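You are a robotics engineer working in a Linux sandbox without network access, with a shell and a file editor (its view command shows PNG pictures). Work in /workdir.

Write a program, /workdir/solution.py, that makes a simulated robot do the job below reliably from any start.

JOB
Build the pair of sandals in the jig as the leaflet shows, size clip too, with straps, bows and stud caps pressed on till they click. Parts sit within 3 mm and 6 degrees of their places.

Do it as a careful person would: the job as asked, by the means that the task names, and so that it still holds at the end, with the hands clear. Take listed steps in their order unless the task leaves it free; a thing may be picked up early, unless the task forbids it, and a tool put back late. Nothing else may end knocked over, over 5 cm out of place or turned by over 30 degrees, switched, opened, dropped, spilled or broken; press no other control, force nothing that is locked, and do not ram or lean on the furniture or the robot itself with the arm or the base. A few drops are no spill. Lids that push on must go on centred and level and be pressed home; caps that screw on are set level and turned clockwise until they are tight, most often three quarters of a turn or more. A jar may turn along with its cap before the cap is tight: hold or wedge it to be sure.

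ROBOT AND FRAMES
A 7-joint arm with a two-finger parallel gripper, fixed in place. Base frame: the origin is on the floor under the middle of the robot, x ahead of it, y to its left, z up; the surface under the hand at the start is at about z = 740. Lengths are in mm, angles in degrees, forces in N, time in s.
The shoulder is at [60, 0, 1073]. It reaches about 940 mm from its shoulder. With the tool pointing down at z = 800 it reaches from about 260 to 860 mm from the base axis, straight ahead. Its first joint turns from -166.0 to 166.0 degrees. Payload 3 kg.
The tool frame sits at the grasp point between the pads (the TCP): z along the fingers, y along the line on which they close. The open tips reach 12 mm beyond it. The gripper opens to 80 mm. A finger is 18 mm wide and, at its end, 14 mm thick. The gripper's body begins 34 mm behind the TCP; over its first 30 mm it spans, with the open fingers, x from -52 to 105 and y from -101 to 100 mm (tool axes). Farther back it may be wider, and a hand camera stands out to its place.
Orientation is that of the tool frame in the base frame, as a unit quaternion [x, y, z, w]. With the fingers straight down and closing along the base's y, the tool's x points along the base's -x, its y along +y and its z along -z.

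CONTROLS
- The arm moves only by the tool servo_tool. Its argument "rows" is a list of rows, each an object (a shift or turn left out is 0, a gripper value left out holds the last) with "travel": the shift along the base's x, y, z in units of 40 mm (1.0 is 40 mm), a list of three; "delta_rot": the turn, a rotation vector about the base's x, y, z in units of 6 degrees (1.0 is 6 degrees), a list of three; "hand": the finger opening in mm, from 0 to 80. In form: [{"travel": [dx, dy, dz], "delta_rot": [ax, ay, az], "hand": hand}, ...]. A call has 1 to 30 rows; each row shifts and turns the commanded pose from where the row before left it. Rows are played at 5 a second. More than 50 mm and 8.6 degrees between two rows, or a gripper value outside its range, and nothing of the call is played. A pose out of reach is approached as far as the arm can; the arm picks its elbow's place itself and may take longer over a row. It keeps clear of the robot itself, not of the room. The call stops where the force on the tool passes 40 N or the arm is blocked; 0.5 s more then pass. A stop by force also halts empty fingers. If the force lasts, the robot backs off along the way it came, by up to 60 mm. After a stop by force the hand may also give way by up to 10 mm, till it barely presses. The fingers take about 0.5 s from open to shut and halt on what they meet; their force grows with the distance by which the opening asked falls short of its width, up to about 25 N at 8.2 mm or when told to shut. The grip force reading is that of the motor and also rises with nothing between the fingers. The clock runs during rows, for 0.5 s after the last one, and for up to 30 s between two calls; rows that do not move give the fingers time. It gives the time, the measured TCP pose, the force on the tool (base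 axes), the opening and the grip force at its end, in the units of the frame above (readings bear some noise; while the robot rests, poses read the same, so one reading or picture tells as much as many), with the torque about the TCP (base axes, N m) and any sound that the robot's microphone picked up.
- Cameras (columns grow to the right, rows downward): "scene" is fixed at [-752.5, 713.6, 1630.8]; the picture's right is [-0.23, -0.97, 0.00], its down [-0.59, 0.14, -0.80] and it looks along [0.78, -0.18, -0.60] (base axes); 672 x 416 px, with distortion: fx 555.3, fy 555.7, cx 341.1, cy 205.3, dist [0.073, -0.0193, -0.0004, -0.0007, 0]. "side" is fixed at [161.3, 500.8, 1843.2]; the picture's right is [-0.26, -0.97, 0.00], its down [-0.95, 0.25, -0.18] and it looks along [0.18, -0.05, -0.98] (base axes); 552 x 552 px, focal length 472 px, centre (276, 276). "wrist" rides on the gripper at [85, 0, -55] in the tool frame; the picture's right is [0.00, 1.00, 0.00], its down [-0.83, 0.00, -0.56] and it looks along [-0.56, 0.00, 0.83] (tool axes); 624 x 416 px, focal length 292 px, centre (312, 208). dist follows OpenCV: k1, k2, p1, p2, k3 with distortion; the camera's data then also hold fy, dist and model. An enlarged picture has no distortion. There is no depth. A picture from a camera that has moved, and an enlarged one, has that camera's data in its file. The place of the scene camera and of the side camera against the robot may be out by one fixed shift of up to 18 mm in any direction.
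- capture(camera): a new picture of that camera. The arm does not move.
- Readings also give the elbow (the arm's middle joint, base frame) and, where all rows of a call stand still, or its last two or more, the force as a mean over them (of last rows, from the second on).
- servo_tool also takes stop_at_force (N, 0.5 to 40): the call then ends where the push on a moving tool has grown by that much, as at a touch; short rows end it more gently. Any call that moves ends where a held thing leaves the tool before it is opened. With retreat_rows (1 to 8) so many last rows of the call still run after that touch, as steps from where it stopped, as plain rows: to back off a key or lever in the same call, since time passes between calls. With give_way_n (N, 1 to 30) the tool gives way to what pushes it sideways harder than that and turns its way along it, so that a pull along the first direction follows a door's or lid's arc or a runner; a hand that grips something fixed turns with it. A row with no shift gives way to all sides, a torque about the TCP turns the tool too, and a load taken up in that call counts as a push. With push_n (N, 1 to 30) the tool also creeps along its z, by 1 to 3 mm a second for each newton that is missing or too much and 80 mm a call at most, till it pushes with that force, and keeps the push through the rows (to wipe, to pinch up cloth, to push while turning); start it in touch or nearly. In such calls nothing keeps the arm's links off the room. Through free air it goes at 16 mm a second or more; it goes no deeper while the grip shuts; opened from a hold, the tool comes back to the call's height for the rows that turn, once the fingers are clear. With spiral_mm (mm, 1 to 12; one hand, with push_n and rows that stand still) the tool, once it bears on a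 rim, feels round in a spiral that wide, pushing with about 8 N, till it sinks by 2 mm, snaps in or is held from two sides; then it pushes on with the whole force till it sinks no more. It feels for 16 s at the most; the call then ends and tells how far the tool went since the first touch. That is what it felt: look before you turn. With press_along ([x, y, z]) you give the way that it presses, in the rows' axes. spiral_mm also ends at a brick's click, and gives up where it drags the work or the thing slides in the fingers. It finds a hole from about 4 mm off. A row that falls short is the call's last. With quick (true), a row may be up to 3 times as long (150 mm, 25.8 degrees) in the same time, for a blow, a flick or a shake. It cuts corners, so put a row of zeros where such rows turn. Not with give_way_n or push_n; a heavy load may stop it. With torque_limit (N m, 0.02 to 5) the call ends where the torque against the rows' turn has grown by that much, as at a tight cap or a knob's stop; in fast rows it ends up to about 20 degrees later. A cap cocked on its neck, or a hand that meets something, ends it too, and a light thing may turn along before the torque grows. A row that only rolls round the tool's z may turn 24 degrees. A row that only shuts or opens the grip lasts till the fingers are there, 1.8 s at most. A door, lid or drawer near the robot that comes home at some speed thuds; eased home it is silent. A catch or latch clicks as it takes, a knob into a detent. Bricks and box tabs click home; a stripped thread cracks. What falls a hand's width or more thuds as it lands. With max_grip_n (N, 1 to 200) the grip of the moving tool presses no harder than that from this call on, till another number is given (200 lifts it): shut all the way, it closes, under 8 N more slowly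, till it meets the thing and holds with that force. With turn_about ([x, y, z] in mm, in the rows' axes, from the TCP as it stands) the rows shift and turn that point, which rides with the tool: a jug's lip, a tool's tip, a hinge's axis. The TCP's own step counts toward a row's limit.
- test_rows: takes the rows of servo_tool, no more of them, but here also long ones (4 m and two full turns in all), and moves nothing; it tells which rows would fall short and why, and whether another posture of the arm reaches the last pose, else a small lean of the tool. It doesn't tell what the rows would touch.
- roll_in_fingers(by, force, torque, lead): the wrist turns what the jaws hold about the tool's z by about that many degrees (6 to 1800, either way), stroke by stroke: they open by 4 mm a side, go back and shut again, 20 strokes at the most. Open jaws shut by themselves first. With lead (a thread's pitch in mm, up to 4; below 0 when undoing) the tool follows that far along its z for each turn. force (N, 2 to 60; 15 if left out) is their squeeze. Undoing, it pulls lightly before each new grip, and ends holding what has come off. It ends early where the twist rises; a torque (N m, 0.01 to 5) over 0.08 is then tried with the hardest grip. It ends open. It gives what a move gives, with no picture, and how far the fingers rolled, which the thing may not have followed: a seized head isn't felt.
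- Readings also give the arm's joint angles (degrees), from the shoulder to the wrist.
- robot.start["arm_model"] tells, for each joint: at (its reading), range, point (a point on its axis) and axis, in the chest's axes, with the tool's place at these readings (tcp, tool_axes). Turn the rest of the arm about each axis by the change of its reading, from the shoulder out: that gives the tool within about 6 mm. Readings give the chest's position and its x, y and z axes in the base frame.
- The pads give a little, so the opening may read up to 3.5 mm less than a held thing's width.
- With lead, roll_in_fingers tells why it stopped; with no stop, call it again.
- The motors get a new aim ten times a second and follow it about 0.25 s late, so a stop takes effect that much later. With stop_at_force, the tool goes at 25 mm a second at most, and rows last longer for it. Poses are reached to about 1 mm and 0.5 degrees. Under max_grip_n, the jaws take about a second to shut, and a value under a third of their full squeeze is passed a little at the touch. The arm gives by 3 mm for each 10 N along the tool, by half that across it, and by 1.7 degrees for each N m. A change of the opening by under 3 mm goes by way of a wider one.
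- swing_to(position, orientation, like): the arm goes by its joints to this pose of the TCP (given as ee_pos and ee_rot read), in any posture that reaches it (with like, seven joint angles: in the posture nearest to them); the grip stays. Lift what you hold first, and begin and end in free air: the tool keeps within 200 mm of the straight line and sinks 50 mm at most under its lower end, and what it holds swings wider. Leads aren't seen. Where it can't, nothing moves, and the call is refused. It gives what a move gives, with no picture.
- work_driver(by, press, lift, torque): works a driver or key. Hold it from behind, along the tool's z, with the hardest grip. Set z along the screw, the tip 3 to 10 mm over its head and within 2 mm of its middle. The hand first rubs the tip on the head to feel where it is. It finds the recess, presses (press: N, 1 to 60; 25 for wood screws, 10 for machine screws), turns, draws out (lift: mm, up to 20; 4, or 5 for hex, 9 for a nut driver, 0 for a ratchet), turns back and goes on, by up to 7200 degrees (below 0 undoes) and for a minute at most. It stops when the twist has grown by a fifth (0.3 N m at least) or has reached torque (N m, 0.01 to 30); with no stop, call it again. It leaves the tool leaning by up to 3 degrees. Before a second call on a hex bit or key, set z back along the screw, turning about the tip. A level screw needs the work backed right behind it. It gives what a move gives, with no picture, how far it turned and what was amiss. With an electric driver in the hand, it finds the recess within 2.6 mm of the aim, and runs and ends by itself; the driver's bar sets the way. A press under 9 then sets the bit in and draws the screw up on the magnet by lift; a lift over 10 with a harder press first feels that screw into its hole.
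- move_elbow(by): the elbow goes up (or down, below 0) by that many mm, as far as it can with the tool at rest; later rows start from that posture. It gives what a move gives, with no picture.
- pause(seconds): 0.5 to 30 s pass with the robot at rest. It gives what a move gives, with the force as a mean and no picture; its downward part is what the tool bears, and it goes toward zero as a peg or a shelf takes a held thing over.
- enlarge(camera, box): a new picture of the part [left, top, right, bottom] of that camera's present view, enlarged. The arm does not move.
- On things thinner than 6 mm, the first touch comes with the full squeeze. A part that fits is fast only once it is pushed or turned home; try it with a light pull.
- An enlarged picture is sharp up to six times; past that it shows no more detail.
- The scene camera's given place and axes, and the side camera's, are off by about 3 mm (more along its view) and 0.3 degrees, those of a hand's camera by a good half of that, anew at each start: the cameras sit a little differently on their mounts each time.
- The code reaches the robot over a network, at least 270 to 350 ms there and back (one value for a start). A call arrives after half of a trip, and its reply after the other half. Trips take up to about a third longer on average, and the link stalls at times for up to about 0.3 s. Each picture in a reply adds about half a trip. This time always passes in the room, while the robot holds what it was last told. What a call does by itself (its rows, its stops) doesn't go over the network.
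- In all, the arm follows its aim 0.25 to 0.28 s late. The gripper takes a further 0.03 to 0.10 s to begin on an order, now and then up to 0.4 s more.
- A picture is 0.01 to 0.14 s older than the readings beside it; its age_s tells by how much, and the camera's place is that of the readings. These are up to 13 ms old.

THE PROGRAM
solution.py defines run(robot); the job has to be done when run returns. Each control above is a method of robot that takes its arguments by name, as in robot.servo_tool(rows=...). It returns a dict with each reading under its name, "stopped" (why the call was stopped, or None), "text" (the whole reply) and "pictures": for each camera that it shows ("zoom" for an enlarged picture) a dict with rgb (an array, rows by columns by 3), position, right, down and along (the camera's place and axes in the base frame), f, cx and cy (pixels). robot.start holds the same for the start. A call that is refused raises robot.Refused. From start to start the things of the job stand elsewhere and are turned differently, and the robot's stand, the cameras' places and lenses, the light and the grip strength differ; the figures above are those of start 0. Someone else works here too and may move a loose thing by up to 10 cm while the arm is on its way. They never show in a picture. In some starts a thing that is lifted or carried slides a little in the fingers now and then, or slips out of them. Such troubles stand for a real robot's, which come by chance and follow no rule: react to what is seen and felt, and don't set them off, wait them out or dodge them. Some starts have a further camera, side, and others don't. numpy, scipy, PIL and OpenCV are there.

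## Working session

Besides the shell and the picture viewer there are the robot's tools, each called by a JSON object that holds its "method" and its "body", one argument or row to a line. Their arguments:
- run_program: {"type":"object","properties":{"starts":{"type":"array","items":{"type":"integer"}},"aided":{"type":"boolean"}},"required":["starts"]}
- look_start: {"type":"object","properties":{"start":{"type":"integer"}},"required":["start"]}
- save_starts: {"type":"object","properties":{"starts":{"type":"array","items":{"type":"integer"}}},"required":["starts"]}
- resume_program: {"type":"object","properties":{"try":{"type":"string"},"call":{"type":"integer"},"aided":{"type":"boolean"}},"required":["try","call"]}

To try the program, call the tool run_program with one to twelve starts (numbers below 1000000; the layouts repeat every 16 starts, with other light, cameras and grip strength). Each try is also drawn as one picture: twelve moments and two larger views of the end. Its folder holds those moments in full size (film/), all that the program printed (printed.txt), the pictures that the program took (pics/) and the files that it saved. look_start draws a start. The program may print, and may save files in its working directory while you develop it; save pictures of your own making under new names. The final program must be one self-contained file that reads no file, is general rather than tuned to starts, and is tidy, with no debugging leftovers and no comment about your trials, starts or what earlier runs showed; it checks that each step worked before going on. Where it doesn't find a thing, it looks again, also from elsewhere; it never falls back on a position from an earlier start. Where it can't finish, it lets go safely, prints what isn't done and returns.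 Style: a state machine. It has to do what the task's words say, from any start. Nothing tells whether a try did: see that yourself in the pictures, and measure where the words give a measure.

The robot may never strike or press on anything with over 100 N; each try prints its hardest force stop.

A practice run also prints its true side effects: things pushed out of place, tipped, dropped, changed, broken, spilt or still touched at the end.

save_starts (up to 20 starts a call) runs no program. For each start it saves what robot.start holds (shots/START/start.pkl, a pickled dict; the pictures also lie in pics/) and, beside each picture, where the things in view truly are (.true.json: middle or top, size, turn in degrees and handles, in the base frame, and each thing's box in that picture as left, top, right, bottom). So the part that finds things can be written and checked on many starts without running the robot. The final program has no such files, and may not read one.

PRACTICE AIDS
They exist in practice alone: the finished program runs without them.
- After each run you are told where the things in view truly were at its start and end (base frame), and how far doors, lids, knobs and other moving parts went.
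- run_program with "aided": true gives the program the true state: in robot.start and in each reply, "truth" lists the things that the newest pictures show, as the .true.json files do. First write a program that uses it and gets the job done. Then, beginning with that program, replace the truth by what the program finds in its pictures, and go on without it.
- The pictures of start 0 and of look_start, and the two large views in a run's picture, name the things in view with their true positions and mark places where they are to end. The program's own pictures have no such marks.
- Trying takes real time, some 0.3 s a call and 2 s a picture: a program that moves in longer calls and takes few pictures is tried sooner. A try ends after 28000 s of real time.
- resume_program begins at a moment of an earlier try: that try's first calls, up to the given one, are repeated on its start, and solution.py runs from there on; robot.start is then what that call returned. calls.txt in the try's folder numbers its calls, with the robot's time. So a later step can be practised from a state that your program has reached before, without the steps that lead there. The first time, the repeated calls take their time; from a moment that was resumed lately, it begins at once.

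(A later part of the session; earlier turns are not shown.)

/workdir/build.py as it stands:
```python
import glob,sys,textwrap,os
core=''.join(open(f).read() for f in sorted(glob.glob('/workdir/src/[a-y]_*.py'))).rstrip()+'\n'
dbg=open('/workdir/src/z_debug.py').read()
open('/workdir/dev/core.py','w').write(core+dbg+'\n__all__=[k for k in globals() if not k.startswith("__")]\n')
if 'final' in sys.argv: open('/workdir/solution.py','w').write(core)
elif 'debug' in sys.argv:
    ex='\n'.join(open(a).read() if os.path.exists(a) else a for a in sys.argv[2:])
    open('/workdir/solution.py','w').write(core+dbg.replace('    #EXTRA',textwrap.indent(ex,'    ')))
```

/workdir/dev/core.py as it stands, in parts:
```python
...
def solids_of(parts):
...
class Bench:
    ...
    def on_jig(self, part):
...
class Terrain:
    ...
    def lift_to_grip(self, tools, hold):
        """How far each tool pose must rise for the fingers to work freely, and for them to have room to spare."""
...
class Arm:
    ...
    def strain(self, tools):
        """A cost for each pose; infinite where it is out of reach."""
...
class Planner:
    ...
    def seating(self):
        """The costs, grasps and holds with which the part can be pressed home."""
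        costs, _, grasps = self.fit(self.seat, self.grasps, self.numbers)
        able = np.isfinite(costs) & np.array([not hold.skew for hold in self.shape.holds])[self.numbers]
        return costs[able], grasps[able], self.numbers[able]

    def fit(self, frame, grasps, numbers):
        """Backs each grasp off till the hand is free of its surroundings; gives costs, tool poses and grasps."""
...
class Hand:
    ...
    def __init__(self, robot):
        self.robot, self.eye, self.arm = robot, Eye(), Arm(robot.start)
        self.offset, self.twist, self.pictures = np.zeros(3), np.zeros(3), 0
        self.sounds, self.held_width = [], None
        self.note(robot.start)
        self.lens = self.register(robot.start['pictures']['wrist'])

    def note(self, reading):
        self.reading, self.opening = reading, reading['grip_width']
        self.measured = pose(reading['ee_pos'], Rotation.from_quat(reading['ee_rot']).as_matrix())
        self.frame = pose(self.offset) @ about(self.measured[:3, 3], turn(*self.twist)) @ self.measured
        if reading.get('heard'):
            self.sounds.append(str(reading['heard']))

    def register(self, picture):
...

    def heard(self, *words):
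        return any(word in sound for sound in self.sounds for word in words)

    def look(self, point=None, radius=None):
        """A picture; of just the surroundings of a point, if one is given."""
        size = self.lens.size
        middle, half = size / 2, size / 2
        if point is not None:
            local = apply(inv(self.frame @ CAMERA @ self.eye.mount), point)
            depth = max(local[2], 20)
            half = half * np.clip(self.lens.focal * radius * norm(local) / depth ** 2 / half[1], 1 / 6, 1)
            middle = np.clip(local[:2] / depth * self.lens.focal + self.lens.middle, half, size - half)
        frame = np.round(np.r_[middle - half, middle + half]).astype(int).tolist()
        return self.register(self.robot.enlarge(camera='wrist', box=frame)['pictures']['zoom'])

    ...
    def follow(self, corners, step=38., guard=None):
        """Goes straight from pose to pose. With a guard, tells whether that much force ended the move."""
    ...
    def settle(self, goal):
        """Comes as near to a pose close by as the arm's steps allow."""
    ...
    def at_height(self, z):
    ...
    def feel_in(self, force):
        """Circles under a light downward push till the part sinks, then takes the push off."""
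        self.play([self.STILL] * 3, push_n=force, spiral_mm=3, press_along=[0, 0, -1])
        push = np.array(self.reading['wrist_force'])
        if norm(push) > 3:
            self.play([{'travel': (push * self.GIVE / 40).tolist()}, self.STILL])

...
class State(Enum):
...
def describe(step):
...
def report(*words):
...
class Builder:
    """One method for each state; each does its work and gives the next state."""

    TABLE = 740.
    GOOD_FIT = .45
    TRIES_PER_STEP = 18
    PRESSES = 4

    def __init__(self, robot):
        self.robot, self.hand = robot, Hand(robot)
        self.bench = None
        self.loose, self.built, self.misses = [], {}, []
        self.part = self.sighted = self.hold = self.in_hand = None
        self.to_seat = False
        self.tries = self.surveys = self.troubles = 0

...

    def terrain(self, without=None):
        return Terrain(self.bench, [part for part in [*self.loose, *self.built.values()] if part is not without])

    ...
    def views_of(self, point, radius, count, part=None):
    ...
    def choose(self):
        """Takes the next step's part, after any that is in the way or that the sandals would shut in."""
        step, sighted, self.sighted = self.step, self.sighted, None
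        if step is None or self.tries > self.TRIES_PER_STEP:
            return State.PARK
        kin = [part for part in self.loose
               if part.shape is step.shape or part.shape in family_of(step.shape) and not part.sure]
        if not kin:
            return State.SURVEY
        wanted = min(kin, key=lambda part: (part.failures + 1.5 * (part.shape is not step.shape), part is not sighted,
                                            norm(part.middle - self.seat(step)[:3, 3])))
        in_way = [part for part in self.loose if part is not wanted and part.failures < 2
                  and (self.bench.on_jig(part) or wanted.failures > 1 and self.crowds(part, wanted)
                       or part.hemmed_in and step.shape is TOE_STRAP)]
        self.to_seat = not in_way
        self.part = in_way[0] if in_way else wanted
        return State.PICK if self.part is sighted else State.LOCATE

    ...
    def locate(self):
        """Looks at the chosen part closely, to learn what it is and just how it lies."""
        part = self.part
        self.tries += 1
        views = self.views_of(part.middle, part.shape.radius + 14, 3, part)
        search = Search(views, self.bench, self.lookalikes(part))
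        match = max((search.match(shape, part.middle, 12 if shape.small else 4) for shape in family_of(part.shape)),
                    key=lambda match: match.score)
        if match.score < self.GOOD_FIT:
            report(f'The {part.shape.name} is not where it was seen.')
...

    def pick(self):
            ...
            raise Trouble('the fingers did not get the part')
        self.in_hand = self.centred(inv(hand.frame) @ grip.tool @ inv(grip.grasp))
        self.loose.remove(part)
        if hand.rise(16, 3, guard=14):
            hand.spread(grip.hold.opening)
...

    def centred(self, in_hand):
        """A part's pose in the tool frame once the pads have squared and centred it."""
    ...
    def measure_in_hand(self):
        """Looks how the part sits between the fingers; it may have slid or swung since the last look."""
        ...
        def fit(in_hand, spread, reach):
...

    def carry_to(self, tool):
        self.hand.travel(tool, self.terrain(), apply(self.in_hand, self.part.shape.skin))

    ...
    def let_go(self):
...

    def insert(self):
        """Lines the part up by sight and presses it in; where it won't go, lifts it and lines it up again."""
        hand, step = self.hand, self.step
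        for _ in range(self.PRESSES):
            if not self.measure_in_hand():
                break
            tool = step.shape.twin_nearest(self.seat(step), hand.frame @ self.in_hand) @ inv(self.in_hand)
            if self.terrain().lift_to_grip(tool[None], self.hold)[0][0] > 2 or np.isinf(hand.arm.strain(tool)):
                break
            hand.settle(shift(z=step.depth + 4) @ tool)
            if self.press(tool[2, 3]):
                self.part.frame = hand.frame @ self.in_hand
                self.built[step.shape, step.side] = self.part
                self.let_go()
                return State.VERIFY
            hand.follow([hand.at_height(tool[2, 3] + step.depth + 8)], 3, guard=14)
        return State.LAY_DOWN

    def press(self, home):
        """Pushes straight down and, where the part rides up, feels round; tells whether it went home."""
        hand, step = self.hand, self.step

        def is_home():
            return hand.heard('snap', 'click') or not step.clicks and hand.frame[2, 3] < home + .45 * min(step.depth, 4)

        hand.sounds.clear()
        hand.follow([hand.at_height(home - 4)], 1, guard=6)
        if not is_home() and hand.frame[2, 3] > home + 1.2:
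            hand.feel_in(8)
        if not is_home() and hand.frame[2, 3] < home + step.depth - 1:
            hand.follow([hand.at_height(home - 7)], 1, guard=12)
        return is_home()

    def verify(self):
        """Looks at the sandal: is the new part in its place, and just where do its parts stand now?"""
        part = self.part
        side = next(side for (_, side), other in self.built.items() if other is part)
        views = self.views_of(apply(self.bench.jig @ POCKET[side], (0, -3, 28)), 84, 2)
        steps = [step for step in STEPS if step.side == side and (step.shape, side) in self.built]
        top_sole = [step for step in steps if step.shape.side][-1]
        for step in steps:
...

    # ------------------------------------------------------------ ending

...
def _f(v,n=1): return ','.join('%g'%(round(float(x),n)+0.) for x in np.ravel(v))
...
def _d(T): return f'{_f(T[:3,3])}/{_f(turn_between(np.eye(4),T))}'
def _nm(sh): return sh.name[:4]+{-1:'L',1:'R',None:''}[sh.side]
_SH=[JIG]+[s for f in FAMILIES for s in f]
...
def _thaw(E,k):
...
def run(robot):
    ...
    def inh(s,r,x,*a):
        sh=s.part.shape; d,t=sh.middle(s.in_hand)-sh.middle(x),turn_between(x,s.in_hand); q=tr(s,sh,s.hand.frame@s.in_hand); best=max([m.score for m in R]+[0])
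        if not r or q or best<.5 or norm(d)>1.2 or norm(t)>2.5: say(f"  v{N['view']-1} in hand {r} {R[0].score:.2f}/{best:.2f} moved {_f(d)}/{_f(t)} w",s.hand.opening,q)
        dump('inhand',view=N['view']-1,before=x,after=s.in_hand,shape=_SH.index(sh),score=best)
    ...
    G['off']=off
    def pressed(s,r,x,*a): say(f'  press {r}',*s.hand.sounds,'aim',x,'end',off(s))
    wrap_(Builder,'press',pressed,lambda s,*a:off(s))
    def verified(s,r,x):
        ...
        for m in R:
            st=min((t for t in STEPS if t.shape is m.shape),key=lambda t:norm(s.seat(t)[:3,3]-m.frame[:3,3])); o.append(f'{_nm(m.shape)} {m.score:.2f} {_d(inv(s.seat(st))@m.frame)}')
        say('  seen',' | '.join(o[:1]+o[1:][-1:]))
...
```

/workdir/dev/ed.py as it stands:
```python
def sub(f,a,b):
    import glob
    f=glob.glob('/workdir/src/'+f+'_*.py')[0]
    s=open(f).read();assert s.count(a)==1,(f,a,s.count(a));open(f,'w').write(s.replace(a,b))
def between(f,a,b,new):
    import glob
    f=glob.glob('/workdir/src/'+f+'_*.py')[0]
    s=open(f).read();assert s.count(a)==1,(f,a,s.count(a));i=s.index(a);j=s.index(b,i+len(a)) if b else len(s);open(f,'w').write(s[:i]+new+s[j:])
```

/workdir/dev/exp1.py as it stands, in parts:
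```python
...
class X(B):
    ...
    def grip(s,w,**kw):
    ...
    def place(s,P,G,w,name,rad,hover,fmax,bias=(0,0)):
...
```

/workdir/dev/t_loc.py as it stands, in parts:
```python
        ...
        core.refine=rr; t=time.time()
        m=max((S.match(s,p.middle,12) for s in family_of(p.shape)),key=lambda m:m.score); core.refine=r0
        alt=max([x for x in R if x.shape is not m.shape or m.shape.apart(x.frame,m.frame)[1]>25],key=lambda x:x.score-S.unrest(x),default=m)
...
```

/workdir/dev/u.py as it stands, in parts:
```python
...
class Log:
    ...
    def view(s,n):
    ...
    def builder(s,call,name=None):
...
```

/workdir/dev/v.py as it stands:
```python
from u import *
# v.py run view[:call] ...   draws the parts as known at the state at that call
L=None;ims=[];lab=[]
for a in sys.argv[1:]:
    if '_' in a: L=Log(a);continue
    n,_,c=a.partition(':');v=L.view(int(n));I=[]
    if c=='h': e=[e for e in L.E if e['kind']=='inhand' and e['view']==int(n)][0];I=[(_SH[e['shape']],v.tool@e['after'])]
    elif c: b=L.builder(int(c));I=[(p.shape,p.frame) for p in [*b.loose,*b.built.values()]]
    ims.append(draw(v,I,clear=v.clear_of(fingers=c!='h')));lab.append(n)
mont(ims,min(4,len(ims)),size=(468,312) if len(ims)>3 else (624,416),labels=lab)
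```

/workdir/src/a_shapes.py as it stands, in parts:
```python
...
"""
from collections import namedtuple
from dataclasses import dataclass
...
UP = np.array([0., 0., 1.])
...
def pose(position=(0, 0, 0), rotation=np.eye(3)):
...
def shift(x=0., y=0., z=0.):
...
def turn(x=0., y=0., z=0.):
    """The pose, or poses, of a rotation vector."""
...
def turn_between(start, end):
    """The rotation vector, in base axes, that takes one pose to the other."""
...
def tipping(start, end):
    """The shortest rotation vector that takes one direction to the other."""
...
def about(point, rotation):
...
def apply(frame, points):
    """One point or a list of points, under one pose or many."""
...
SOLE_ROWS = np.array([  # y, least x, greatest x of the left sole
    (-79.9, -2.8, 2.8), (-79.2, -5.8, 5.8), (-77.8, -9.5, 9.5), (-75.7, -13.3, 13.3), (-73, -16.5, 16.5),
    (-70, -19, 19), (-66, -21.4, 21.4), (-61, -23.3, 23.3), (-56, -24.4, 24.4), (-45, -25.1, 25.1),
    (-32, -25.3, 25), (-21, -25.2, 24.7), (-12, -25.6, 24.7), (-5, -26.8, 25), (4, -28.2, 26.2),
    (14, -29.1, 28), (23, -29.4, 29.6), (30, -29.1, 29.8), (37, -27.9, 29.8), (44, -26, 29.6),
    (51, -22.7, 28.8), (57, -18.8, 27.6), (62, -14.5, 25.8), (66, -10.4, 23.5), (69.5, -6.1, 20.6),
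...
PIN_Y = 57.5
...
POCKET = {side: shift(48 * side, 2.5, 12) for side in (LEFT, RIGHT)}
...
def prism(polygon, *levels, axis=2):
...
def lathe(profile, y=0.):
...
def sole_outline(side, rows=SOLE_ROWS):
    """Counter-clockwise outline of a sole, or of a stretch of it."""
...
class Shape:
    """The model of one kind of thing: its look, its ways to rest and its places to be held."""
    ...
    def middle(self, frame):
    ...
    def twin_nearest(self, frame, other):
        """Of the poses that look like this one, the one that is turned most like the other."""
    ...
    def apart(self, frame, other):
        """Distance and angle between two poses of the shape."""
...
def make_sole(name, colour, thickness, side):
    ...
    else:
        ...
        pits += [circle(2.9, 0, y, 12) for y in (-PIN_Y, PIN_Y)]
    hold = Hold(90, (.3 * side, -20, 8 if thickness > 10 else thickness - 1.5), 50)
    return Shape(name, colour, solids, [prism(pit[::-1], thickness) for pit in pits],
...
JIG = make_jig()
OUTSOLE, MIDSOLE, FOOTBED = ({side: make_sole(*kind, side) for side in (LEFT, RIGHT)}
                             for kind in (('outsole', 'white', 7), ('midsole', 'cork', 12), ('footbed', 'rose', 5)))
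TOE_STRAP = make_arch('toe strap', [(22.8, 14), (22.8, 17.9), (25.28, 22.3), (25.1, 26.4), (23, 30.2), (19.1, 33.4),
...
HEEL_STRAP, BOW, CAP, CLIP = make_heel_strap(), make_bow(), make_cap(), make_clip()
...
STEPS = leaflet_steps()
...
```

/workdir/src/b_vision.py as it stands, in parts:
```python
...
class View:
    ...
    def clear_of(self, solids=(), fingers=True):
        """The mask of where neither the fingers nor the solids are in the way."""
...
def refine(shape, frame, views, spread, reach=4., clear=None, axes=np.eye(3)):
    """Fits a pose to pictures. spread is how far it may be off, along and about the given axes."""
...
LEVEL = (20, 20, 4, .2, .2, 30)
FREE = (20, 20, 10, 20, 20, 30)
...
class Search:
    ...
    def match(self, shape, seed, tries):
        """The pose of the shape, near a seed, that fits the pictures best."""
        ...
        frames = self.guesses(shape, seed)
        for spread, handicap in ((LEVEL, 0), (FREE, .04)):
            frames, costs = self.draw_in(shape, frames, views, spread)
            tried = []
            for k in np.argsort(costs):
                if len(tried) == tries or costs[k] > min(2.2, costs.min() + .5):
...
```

View /workdir/pics/a.png

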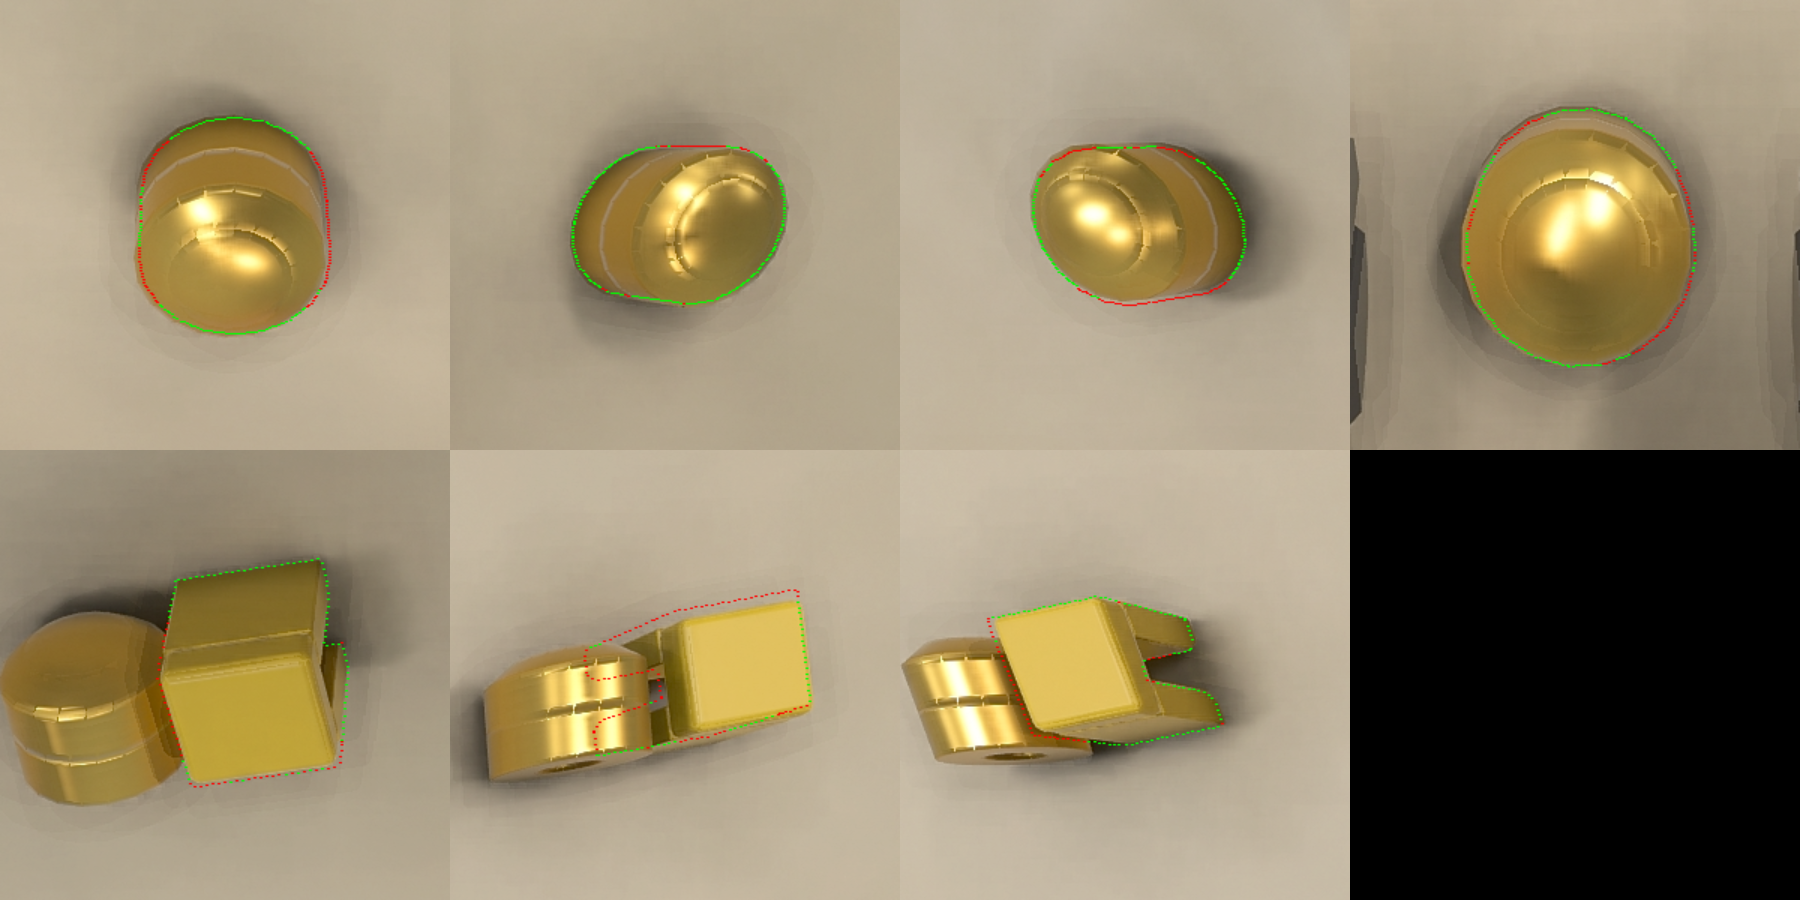

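```bash
cd /workdir; python3 - <<'E'
import sys; sys.path.insert(0,'dev')
from ed import *
sub('b',"((LEVEL, 0), (FREE, .04))","((LEVEL, 0), (FREE, .12 if shape.small else .04))")
sub('b',"""            tried = []
""","""            costs += np.linspace(0, .05, len(costs))
            tried = []
""")
sub('e',"12 if shape.small else 4","16 if shape.small else 4")
sub('c',"np.array([not hold.skew for hold in self.shape.holds])","np.array([hold.seats for hold in self.shape.holds])")
E
python3 build.py; python3 dev/t_loc.py 015_start6 2>&1 | cut -c1-110| sed -n 4,22p
cat > dev/t_ih2.py <<'E'
from u import *
# cases: (run, view, shape, trusted in_hand)
def cases(runs):
    out=[]
    for run in runs:
        L=Log(run); prev=None
        for e in L.E:
            if e['kind']=='state': st=e
            if e['kind']!='inhand': continue
            sh=_SH[e['shape']]; raw=L.raw[e['view']]; v=L.view(e['view'])
            first=prev is None or not np.allclose(prev,e['before']); prev=e['after']
            if first: T0=e['before']; b=_thaw(L.E,[k for k,x in enumerate(L.E) if x is st][0])
            if raw['truth']:
                c=sh.middle(v.tool@T0)-st['offset']; t=min(raw['truth'],key=lambda t:norm(t['centre']-c)+1000*(sh.name not in t['name']))
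                if norm(t['centre']-c)>1.5 or abs(t['tilt']-norm(tipping(UP,(v.tool@T0)[:3,2])))>2: continue
            out.append((run,e['view'],v,b,T0))
    return out
def measure(b,v,T):
    b.in_hand=T; b.hand.look=lambda *a:v; ok=b.measure_in_hand(); return ok,b.in_hand
if __name__=='__main__':
    rng=np.random.default_rng(0); res={}
    for run,n,v,b,T0 in cases(sys.argv[1:]):
        sh=b.part.shape
        def err(T,ref): return norm(T[:3,3]-ref[:3,3]),turn_between(ref,T)[1]
        ok,T=measure(b,v,T0); e0=err(T,T0); es=[]
        for k in range(2):
            d=rng.uniform(-1,1,3)*(4,4,8*k); ok2,T2=measure(b,v,shift(d[0],0,d[1])@about(apply(T0,b.hold.point),turn(y=d[2]))@T0); es.append(err(T2,T0))
        res.setdefault(sh.name,[]).append([*e0,*np.ravel(es)])
        if not ok or e0[0]>1.2 or abs(e0[1])>2.5: print(run,n,_nm(sh),ok,_f(T[:3,3]-T0[:3,3]),_f(e0[1]),'|',_f(es))
    for k,r in res.items(): r=abs(np.array(r)); print(k,len(r),'mean',r.mean(0),'max',r.max(0))
E
time python3 dev/t_ih2.py 015_start6 015_start15 015_start14 015_start0
```

```text
v139 bow 0.88 tilt 0 lift -0.3 | alt bow 0.44 t179 | pink bow d -0.3,0.5,-0.7 tilt 0 1s
v147 bow 0.66 tilt 0 lift -0.3 | alt bow 0.31 t180 | pink bow d -0.1,-0.4,-0.7 tilt 0 1s
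v155 stud 0.70 tilt 0 lift 0.1 | alt stud 0.44 t90 | gold stud cap d 0.3,0.2,-0.2 tilt 0 1s
v161 stud 0.76 tilt 0 lift 0.0 | alt stud 0.46 t90 | size clip d 68.1,-35.7,0.8 tilt 0 1s
v167 stud 0.69 tilt 15 lift 0.6 | alt stud 0.66 t79 | heel strap d 308.2,-141.4,39.6 tilt 0 1s
v170 stud 0.66 tilt 90 lift -0.1 | alt stud 0.57 t15 | heel strap d 309.1,-139.5,40.5 tilt 0 1s
v173 stud 0.70 tilt 90 lift -0.3 | alt stud 0.60 t25 | gold stud cap d 0.3,-0.6,-0.2 tilt 90 1s
v184 stud 0.53 tilt 0 lift 2.9 | alt stud 0.57 t70 | gold stud cap d 0.2,0.1,-3.2 tilt 180 1s
v195 stud 0.56 tilt 0 lift 2.8 | alt stud 0.56 t71 | gold stud cap d -0.2,-0.2,-3.1 tilt 180 1s
v201 stud 0.77 tilt 90 lift -0.5 | alt stud 0.56 t22 | gold stud cap d 0.2,0.2,-0.2 tilt 90 1s
v209 size 0.69 tilt 47 lift 15.8 | alt size 0.44 t90 | gold stud cap d 11.8,2.7,-19.5 tilt 90 0s
v212 stud 0.71 tilt 90 lift 0.1 | alt stud 0.56 t13 | heel strap d 309.2,-136.5,40.3 tilt 0 1s
v215 size 0.55 tilt 0 lift 0.0 | alt size 0.53 t88 | size clip d 0.5,0.3,-0.7 tilt 0 1s
v218 stud 0.69 tilt 90 lift -0.1 | alt stud 0.61 t16 | heel strap d 309.4,-136.7,40.5 tilt 0 1s
v221 stud 0.69 tilt 90 lift -0.4 | alt stud 0.64 t15 | heel strap d 309.2,-136.7,40.8 tilt 0 1s
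v224 stud 0.70 tilt 90 lift -0.3 | alt stud 0.57 t17 | heel strap d 309.1,-136.5,40.7 tilt 0 2s
v227 stud 0.73 tilt 90 lift -0.1 | alt stud 0.57 t11 | heel strap d 309.2,-136.7,40.5 tilt 0 2s
v230 stud 0.67 tilt 90 lift -0.5 | alt stud 0.65 t20 | heel strap d 309.2,-136.4,40.9 tilt 0 1s
v233 stud 0.68 tilt 90 lift -0.2 | alt stud 0.53 t93 | heel strap d 309.2,-136.5,40.5 tilt 0 1s
015_start6 119 heel True 0.2,-0.4,-1.4 -0.8 | 1,0.5,1.5,-0.8
015_start6 136 bow True 1.1,-0.1,-1.1 -0.3 | 2.6,13.8,1.6,-0.1
015_start6 137 bow True 1.2,-0.1,-1.2 -0.3 | 1.7,-0.3,1.6,0.2
015_start6 144 bow True 0.6,0,-0.1 5.4 | 0.7,5.5,0.6,5.4
015_start6 205 stud True -0.1,0,3.1 17.7 | 1.8,-14.5,1.4,-10.6
015_start6 206 stud True -1,0,-0.5 -8.1 | 0.3,-2.3,3.2,19.4
015_start6 208 stud True -1.2,-0.2,0.3 -7.3 | 1.4,-8,1.7,-9.4
015_start15 112 footL True 0,0,-1.7 -0.2 | 1.7,-0.1,1.7,-0.2
015_start15 113 footL True 0,0,-1.7 -0.2 | 1.7,-0.2,1.7,-0.1
015_start15 154 toe  True 1.5,0.3,0.4 5.5 | 1.6,5.3,1.6,5.5
015_start15 155 toe  True -1.7,0.5,-2.9 -5.8 | 3.5,-6.1,3.5,-6
015_start15 193 heel True 0.1,0.3,-1.6 -0.1 | 1.6,0,1.6,-0.1
015_start14 38 outsR True 1.2,-0.2,0.2 -1.1 | 1.2,-1.1,1.2,-1.1
015_start14 98 toe  False 0,0,0 0 | 4.5,0,6.2,-7.6
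015_start14 123 heel True 1.5,-0.5,0.3 3.2 | 1.6,3.1,1.6,3.2
heel strap 20 mean [0.69 0.36 0.88 0.35 1.03 0.54] max [1.67 3.18 1.62 3.13 3.81 3.52]
outsole 16 mean [0.47 0.38 0.98 0.63 0.98 0.63] max [1.23 1.11 1.68 1.41 1.61 1.41]
midsole 16 mean [0.55 0.27 0.65 0.26 0.63 0.25] max [1.01 0.48 1.01 0.57 1.01 0.43]
footbed 25 mean [0.57 0.1  0.74 0.07 0.73 0.07] max [1.69 0.26 1.68 0.19 1.68 0.29]
toe strap 109 mean [0.42 0.67 0.62 0.82 0.62 0.89] max [3.37 5.79 4.54 6.13 6.16 7.64]
instep strap 12 mean [0.62 0.8  0.71 0.77 0.7  0.79] max [1.16 1.82 1.16 1.99 1.15 2.02]
bow 10 mean [0.64 0.83 1.22 2.71 1.1  1.36] max [ 1.7   5.36  2.6  13.85  1.9   5.39]
stud cap 6 mean [ 1.01  5.73  0.91  5.68  2.51 10.72] max [ 3.07 17.75  1.85 14.51  3.76 24.18]
real	1m16.793s
user	1m11.912s
sys	0m1.963s
```

```bash
cd /workdir; sed -i 's/p.middle,12)/p.middle,16)/' dev/t_loc.py; python3 - <<'E'
import sys; sys.path.insert(0,'dev')
from ed import *
between('e',"        best = fit(self.in_hand, (.25","        if best.score > .3:","""        point = apply(self.in_hand, self.hold.point)
        shifted = [shift(x, 0, z) @ self.in_hand for x, z in ((0, 0), (0, 5), (0, -5), (5, 0), (-5, 0))]
        swung = [about(point, turn(y=angle)) @ self.in_hand for angle in (-30, -12, 0, 12, 30)]
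        best = fit(self.in_hand, (.1, .4, .1, .3, .25, .7), 1.5)
        for starts, swing, margin in ((shifted, .25, .08), (swung, 6, .25 if shape is CAP else .1)):
            slid = max((fit(start, (2, .4, 2, .4, swing, .8), 4) for start in starts), key=lambda match: match.score)
            if slid.score > best.score + margin:
                best = slid
""")
E
python3 build.py; time python3 dev/t_ih2.py 015_start6 015_start15 015_start14;python3 dev/v.py 015_start15 154:h 155:h 112:h 015_start14 98:h 123:h 38:h 015_start6 119:h 144:h
```

```text
015_start6 136 bow True 1.1,-0.1,-1.1 0 | 1.6,0,2.4,3.8
015_start6 137 bow True 1.3,-0.1,-1.2 0 | 1.7,0,0.9,-5.2
015_start15 24 outsL True 1.3,0.1,0.3 -0.5 | 1.3,-0.5,0.3,-0.3
015_start15 40 outsR True 1.2,0.2,-0.2 -0.6 | 1.3,-0.6,6.6,-7.9
015_start15 112 footL True 0,0,-1.7 -0.1 | 1.7,-0.1,1.7,-0.2
015_start15 113 footL True 0,0,-1.7 -0.1 | 1.7,-0.1,1.6,-0.2
015_start15 154 toe  True -1.3,0,1.3 0.2 | 1.6,0.2,3.3,-5.1
015_start15 192 heel True 0.1,0.4,-1.4 0.1 | 1.5,0.1,1.1,1
015_start15 193 heel True 0.1,0.3,-1.5 0 | 1.6,0,7.4,-7.1
015_start14 38 outsR True 1.5,-0.1,0.1 -0.6 | 1.5,-0.6,1.3,-1.1
015_start14 98 toe  False 0,0,0 0 | 4.5,0,6.2,-7.6
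015_start14 106 inst True -1.2,-0.2,0.3 0.5 | 1.3,0.5,0.9,2.5
heel strap 20 mean [0.39 0.1  0.78 0.04 1.77 1.58] max [1.56 0.32 1.63 0.12 7.41 7.15]
outsole 12 mean [0.48 0.3  0.66 0.29 1.16 1.09] max [1.49 0.62 1.49 0.61 6.57 7.88]
midsole 13 mean [0.44 0.25 0.63 0.18 0.64 0.36] max [0.92 0.4  0.92 0.33 1.03 0.85]
footbed 21 mean [0.56 0.1  0.76 0.06 0.77 0.15] max [1.67 0.3  1.69 0.16 1.67 0.65]
toe strap 12 mean [0.33 0.23 0.88 0.18 1.73 3.35] max [1.81 0.41 4.54 0.37 6.16 7.64]
instep strap 12 mean [0.65 0.31 0.87 0.13 0.75 0.84] max [1.26 0.61 1.35 0.48 1.48 2.46]
bow 10 mean [0.51 0.09 1.07 0.06 1.1  3.47] max [1.8  0.28 1.73 0.13 2.38 6.05]
stud cap 6 mean [0.13 0.1  1.45 0.06 2.12 4.8 ] max [0.2  0.19 3.07 0.16 5.84 7.76]
real	0m44.664s
user	0m42.666s
sys	0m1.238s
```

View /workdir/pics/a.png

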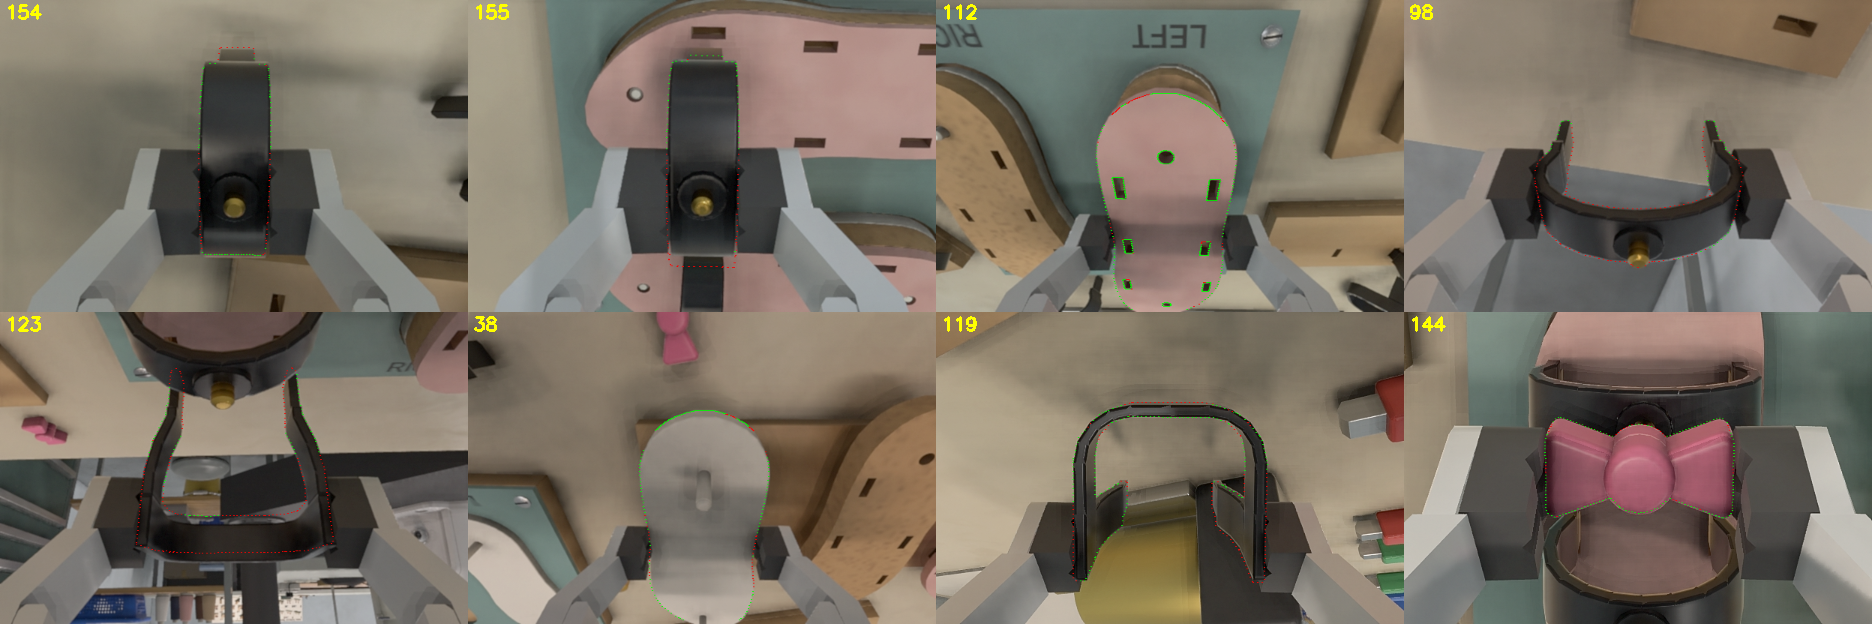

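```bash
cd /workdir; cat > /tmp/a.py <<'E'
import sys;sys.path.insert(0,'/workdir/dev')
from u import *
from t_ih2 import cases,measure
def mk(side,inset,drop,low):
    cuts = [0, 10, 11, 12, 13, 14, 15, 16, len(SOLE_ROWS) - 1]; k=np.array([1-inset/27,1-inset/77])
    solids=[np.r_[prism(o,low,7-drop),prism((o+(0,2.7))*k-(0,2.7),7)] for o in (sole_outline(side,SOLE_ROWS[a:b+1]) for a,b in zip(cuts,cuts[1:]))]
    solids += [lathe([(2.5, 7), (2.5, 22.7), (1.7, 23.5)], y) for y in (-PIN_Y, PIN_Y)]
    return Shape('outsole','white',solids,brinks=[prism(sole_outline(side),7-drop)],holds=OUTSOLE[side].holds,side=side)
C=[];runs=['015_start0','015_start6','015_start14','015_start15']
for run in runs:
    L=Log(run)
    for k,e in enumerate(L.states):
        if e['name']=='PICK' and e['call']<140:
            b=L.builder(e['call'],'PICK')
            if b.part.shape.name=='outsole' and not b.bench.on_jig(b.part): C.append((b,[L.view(e['view']-i) for i in (1,2,3)]))
H=[c for c in cases(runs[1:]) if c[3].part.shape.name=='outsole']
for v in [(0,.01,0),(.7,.7,0),(1.2,1.2,0),(2,1,0),(2,1.5,0),(4,.7,0),(4,1.2,0)]:
    S={s:mk(s,*v) for s in (-1,1)}; M=[refine(S[b.part.shape.side],b.part.frame,V,LEVEL,2) for b,V in C]; D=[]
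    for run,n,vw,b,T0 in H: b.part.shape=S[b.part.shape.side]; D.append(measure(b,vw,T0)[1][:3,3]-T0[:3,3])
    print(v,'score %.3f'%np.mean([m.score for m in M]),'z %.2f'%np.mean([m.frame[2,3]-b.bench.table for m,(b,V) in zip(M,C)]),np.mean(D,0),np.std(D,0))
E
python3 /tmp/a.py
```

```text
(0, 0.01, 0) score 0.816 z 19.24 [0.33 0.01 0.03] [0.58 0.18 0.11]
(0.7, 0.7, 0) score 0.815 z 19.92 [ 0.43  0.01 -0.39] [0.7  0.17 0.33]
(1.2, 1.2, 0) score 0.814 z 20.42 [ 0.36 -0.01 -0.91] [0.59 0.18 0.4 ]
(2, 1, 0) score 0.815 z 20.24 [ 0.3  -0.01 -0.69] [0.6  0.17 0.47]
(2, 1.5, 0) score 0.814 z 20.73 [ 0.46 -0.   -1.23] [0.61 0.19 0.44]
(4, 0.7, 0) score 0.815 z 19.94 [ 0.3   0.   -0.42] [0.6  0.17 0.38]
(4, 1.2, 0) score 0.814 z 20.44 [ 0.35  0.   -1.  ] [0.59 0.18 0.44]
```

```bash
cd /workdir; python3 - <<'E'
import sys; sys.path.insert(0,'dev')
from ed import *
sub('a',"(('outsole', 'white', 7), ('midsole'","(('outsole', 'white', 6.4), ('midsole'")
sub('a',"8 if thickness > 10 else thickness - 1.5","min(np.ceil(thickness) - 1.5, 8)")
between('d',"    def heard(self","    def look","")
sub('d',"self.sounds, self.held_width = [], None","self.last_sound = self.held_width = None")
sub('d',"""        if reading.get('heard'):
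            self.sounds.append(str(reading['heard']))
""","""        self.last_sound = [self.last_sound, *re.findall('snap|pop', str(reading.get('heard')))][-1]
""")
sub('a',"from collections import","import re\nfrom collections import")
sub('d',"spiral_mm=3, press_along=[0, 0, -1])","spiral_mm=3, press_along=[0, 0, -1], stop_at_force=20)")
sub('e',"self.part = self.sighted = self.hold = self.in_hand = None","self.part = self.sighted = self.hold = self.pinched = self.in_hand = None")
sub('e',"self.loose, self.built, self.misses = [], {}, []","self.loose, self.built, self.misses, self.unchecked = [], {}, [], []")
sub('e',"""    def terrain(self, without""","""    def is_seated(self, step, frame):
        \"\"\"Whether a step's part, lying so, is in its place. A stack of soles has some play in its pocket.\"\"\"
        seat = self.seat(step)
        distance, angle = step.shape.apart(frame, seat)
        if not step.shape.side:
            return distance < 3 and angle < 8
        ends = apply(inv(seat) @ frame, [(0, -PIN_Y, 0), (0, PIN_Y, 0)])
        return ends[:, 2].max() < 2 and norm(ends.mean(0)[:2]) < (1.8 if step.host is JIG else 4.5) and angle < 4

    def terrain(self, without""")
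sub('e',"""        if step is None or self.tries > self.TRIES_PER_STEP:
""","""        if self.unchecked:
            return State.VERIFY
        if step is None or self.tries > self.TRIES_PER_STEP:
""")
sub('e',"""        self.in_hand = self.centred(inv(hand.frame) @ grip.tool @ inv(grip.grasp))
        self.loose.remove(part)
""","""        self.pinched = self.in_hand = self.centred(inv(hand.frame) @ grip.tool @ inv(grip.grasp))
        self.loose.remove(part)
        if shape is self.step.shape and self.is_seated(self.step, part.frame):
            hand.last_sound = None
            hand.follow([shift(z=-7) @ hand.frame], 1, guard=8)
            return self.leave_seated()
""")
between('e',"        point = apply(self.in_hand, self.hold.point)\n        shifted","    def carry_to","""        point = apply(self.in_hand, self.hold.point)
        shifted = [shift(x, 0, z) @ self.in_hand for x, z in ((0, 0), (0, 5), (0, -5), (5, 0), (-5, 0))]
        swung = [about(point, turn(y=angle)) @ self.in_hand for angle in (-30, -12, 0, 12, 30)]
        best = fit(self.pinched, (.1, .4, .1, .3, .25, .7), 1.5)
        for starts, swing, margin in ((shifted, .25, .08), (swung, 6, .25 if shape is CAP else .1)):
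            slid = max((fit(start, (2, .4, 2, .4, swing, .8), 4) for start in starts), key=lambda match: match.score)
            if slid.score > best.score + margin:
                best = slid
        if best.score > .3:
            self.in_hand = inv(view.tool) @ best.frame

""")
between('e',"    def insert(self)","    # ------------------------------------------------------------ ending","""    def insert(self):
        \"\"\"Lines the part up by sight and presses it in; where it won't go, lifts it and lines it up again.\"\"\"
        hand, step = self.hand, self.step
        self.unchecked = [step.side, -step.side] if step is STEPS[-1] else [step.side]
        for nudge in self.NUDGES:
            self.measure_in_hand()
            tool = step.shape.twin_nearest(self.seat(step), hand.frame @ self.in_hand) @ inv(self.in_hand)
            if self.terrain().lift_to_grip(tool[None], self.hold)[0][0] > 2 or np.isinf(hand.arm.strain(tool)):
                break
            tool = pose(nudge * np.cross(tool[:3, 1], UP)) @ tool
            hand.settle(shift(z=step.depth + 4) @ tool)
            if self.press(tool[2, 3]):
                return self.leave_seated()
            hand.follow([hand.at_height(tool[2, 3] + step.depth + 8)], 3, guard=14)
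        return State.LAY_DOWN

    def press(self, home):
        \"\"\"Pushes straight down and, where the part rides up, feels round; tells whether it went home.\"\"\"
        hand, step = self.hand, self.step

        def is_home():
            return hand.last_sound == 'snap' or not step.clicks and hand.frame[2, 3] < home + .45 * min(step.depth, 4)

        hand.last_sound = None
        hand.follow([hand.at_height(home - 4)], 1, guard=6)
        if not is_home() and hand.frame[2, 3] > home + 1.2:
            hand.feel_in(8)
        if not is_home() and hand.frame[2, 3] < home + step.depth - 1:
            hand.follow([hand.at_height(home - 7)], 1, guard=12)
        return is_home()

    def leave_seated(self):
        \"\"\"Lets go of the part in its seat; it counts as built unless it was heard to come loose again.\"\"\"
        step, part = self.step, self.part
        part.frame, part.sure = self.hand.frame @ self.in_hand, self.hand.last_sound == 'snap'
        self.unchecked = self.unchecked or [step.side]
        self.loose.append(part)
        self.let_go()
        if self.hand.last_sound != 'pop':
            self.built[step.shape, step.side] = self.loose.pop()
        return State.VERIFY

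    def verify(self):
        \"\"\"Looks at a sandal: are its parts in their places, and just where do they stand now?\"\"\"
        side = self.unchecked.pop(0)
        views = self.views_of(apply(self.bench.jig @ POCKET[side], (0, -3, 28)), 84, 2)
        steps = [step for step in STEPS if step.side == side and (step.shape, side) in self.built]
        soles = [step for step in steps if step.shape.side]
        for step in steps[max(len(soles) - 1, 0):]:
            shape, part, seat = step.shape, self.built[step.shape, side], self.seat(step)
            in_front = solids_of(other for other in self.built.values() if other is not part and not other.shape.side
                                 and (not shape.small or other.shape.colour == shape.colour))
            spread = (1, 1, .5, .3, .3, 1) if shape.side else (.3, .3, .2, 1, 1, 2)
            match = refine(shape, seat, views, spread, 4 if shape.side else 2, [view.clear_of(in_front) for view in views])
            seated = match.score > .35 and self.is_seated(step, match.frame)
            part.frame = match.frame if seated else seat
            if seated and shape.side:
                self.square_up(soles, match.frame)
            if seated or part.sure and match.score > .15 or any(other.host is shape for other in steps):
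                part.sure = True
            else:
                report(f'The {describe(step)} is not in its place.')
                self.loose.append(self.built.pop((shape, side)))
        if len(self.built) > self.most_built:
            self.most_built, self.tries = len(self.built), 0
        return State.CHOOSE

    def square_up(self, soles, top):
        \"\"\"Notes a stack of soles as lying level in its pocket, right under the pose of the top one.\"\"\"
        local = self.bench.to_jig @ top
        frame = self.bench.jig @ shift(*local[:2, 3]) @ turn(z=np.degrees(np.arctan2(local[1, 0], local[0, 0])))
        for step in soles:
            frame = frame @ shift(z=step.seat[2, 3])
            self.built[step.shape, step.side].frame = frame

""")
sub('e',"    PRESSES = 4\n","    NUDGES = (0, 0, 1.5, -1.5)\n")
sub('e',"self.tries = self.surveys = self.troubles = 0","self.tries = self.surveys = self.troubles = self.most_built = 0")
sub('z',"*s.hand.sounds,'aim'","s.hand.last_sound or '','aim'")
sub('z',"if not r or q or best<.5","if q or best<.4")
sub('z',"in hand {r} {R","in hand {R")
sub('z',"""o.append(f'{_nm(m.shape)} {m.score:.2f} {_d(inv(s.seat(st))@m.frame)}')""","""ref=s.bench.jig@POCKET[st.side]@shift(z=dict(o=0,m=7,f=19)[m.shape.name[0]]) if m.shape.side else s.seat(st); o.append(f'{_nm(m.shape)} {m.score:.2f} {_d(inv(ref)@m.frame)}')""")
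E
python3 build.py debug "RESUME=('015_start6',554)
def EXPERIMENT(b,robot):
    for p in b.built.values(): p.sure=True
    b.run(State.LOCATE)"; grep -n "sounds\|heard" src/*.py
```

```text
src/d_hand.py:29:        self.last_sound = [self.last_sound, *re.findall('snap|pop', str(reading.get('heard')))][-1]
src/e_machine.py:352:        """Lets go of the part in its seat; it counts as built unless it was heard to come loose again."""
```

{"method": "resume_program", "body": {
  "try": "015_start6",
  "call": 554,
  "aided": true
}}

```text
start 6: the program ran to its end; ended at 1136 s after 98 calls; force stops 1, the hardest at 40 N; side effects: none; picture: runs/016_start6/film.png
truly, at the start (base frame, mm): rubber outsole middle [603.0, 256.0, 772.0], turned -44.0 degrees; cork midsole middle [312.0, 543.0, 766.0], turned -46.0 degrees; pink footbed middle [732.0, 131.0, 762.0], turned -44.0 degrees; rubber outsole middle [374.0, 478.0, 772.0], turned -46.0 degrees; cork midsole middle [667.0, 194.0, 766.0], turned -44.0 degrees; pink footbed middle [249.0, 608.0, 762.0], turned -46.0 degrees; size clip middle [592.0, 99.0, 747.0], turned 107.0 degrees; heel strap middle [572.0, 608.0, 748.0], turned 40.0 degrees; instep strap middle [419.0, 651.0, 774.0], turned -41.0 degrees; toe strap middle [623.0, 560.0, 762.0], turned 127.0 degrees; pink bow middle [482.0, 299.0, 745.0], turned -56.0 degrees; gold stud cap middle [210.0, 498.0, 746.0], turned 88.0 degrees; heel strap middle [648.0, 465.0, 755.0], turned -65.0 degrees; instep strap middle [767.0, 314.0, 774.0], turned -46.0 degrees; toe strap middle [897.0, 300.0, 762.0], turned -10.0 degrees; pink bow middle [845.0, 365.0, 745.0], turned 94.0 degrees
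truly, at the end (base frame, mm): rubber outsole middle [511.0, 464.0, 764.0], turned -45.0 degrees; cork midsole middle [511.0, 464.0, 765.0], turned -45.0 degrees; pink footbed middle [511.0, 464.0, 773.0], turned -45.0 degrees; rubber outsole middle [578.0, 397.0, 764.0], turned -44.0 degrees; cork midsole middle [578.0, 397.0, 765.0], turned -44.0 degrees; pink footbed middle [577.0, 397.0, 773.0], turned -44.0 degrees; size clip middle [456.0, 412.0, 810.0], turned -44.0 degrees; heel strap middle [472.0, 425.0, 788.0], turned -45.0 degrees; instep strap middle [510.0, 463.0, 790.0], turned -45.0 degrees; toe strap middle [536.0, 489.0, 784.0], turned 135.0 degrees; pink bow middle [602.0, 422.0, 808.0], turned 135.0 degrees; gold stud cap middle [510.0, 463.0, 821.0], turned 178.0 degrees; heel strap middle [539.0, 357.0, 788.0], turned -44.0 degrees; instep strap middle [576.0, 395.0, 790.0], turned -44.0 degrees; toe strap middle [602.0, 422.0, 784.0], turned 136.0 degrees; pink bow middle [536.0, 489.0, 808.0], turned 135.0 degrees
Both sandals are built.
```

```bash
cd /workdir; cut -c1-260 runs/016_start6/out.txt; ls runs/016_start6/film
```

```text
[c554 v1] LOCATE left stud cap | stud cap try 0 0s
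  -> stud -283,-190.8,0.5/49.7,0,0.1  stud:0.67 size:0.35 
[c560 v4] PICK
  grip cost 4 spin 90 pad 0,7 lean 0 strain 1  2s
[c570 v5] CARRY
[c573 v6] INSERT
  press True snap aim -0.3,0.3,7.9/0.4,0,0.2 end 0,0.1,0.3/0.3,0,0.2
[c579 v7] VERIFY
  seen footL 0.75 1.4,-1.2,0/0.2,0.1,-0.1 | stud 0.84 -0.3,-0.2,0.4/-0.7,0.9,-0.7
[c584 v9] LOCATE right stud cap | stud cap try 0 55s
  -> stud 196.1,-223.8,0.5/43.7,0,0.1  stud:0.66 size:0.34 TRUTH d=-13.8,327.3,74.6 yaw 178.0 tilt 0
[c590 v12] PICK
  grip cost 4 spin 90 pad 0,8 lean 5 strain 0  2s
[c600 v13] CARRY
  v13 in hand 0.84/0.89 moved -0.3,0,-0.4/0,-0.1,0 w 13.6 TRUTH d=-14,326.7,59 yaw 178.0 tilt 0
[c603 v14] INSERT
  v14 in hand 0.80/0.86 moved 0,-0.1,0/0,0,0.1 w 13.6 TRUTH d=-67.9,66.3,-17.2 yaw 178.0 tilt 0
  press True snap aim 0.2,-0.6,8.3/0.3,0,-0.1 end -0.2,-0.4,0.3/0.3,0,-0.1
[c609 v15] VERIFY
  seen footR 0.79 0,-1.4,0.1/0.1,0,0.9 | stud 0.85 0,0,0.6/0.1,0.4,0.1
[c614 v17] LOCATE left size clip | size clip try 0 117s
  -> size 269,-201.1,0/152,0.1,0.1  stud:0.46 size:0.71 
[c620 v20] PICK
  grip cost 5 spin 0 pad 0,6 lean 5 strain 1  1s
[c632 v21] CARRY
  v21 in hand 0.78/0.88 moved -2.4,0,1.4/0.1,0.1,-0.3 w 10.7 TRUTH d=0.2,1.8,1.8 yaw 107.0 tilt 0
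[c636 v22] INSERT
  v22 in hand 0.78/0.86 moved 2.3,0,-1.4/-0.1,0,0.2 w 10.7 
  press True  aim -0.1,0.1,14.2/0,0,0.4 end 1.9,-0.9,0.4/0,0,0.4
[c642 v23] VERIFY
  seen footL 0.74 1.4,-0.9,0.1/0.2,-0.1,-0.2 | size 0.73 -1.3,-0.2,0/0.6,0.1,1.4
[c647 v25] VERIFY
  seen footR 0.80 0.3,-1.2,0.4/0.2,-0.1,0.8 | stud 0.83 -0.3,-0.2,0.5/-1.1,0.4,-0.1
[c651 v27] PARK
!! Both sandals are built.
end 186s calls 652
00_0s.png
01_45s.png
02_93s.png
03_136s.png
04_194s.png
05_276s.png
06_386s.png
07_531s.png
08_732s.png
09_860s.png
10_1013s.png
11_1136s.png
```

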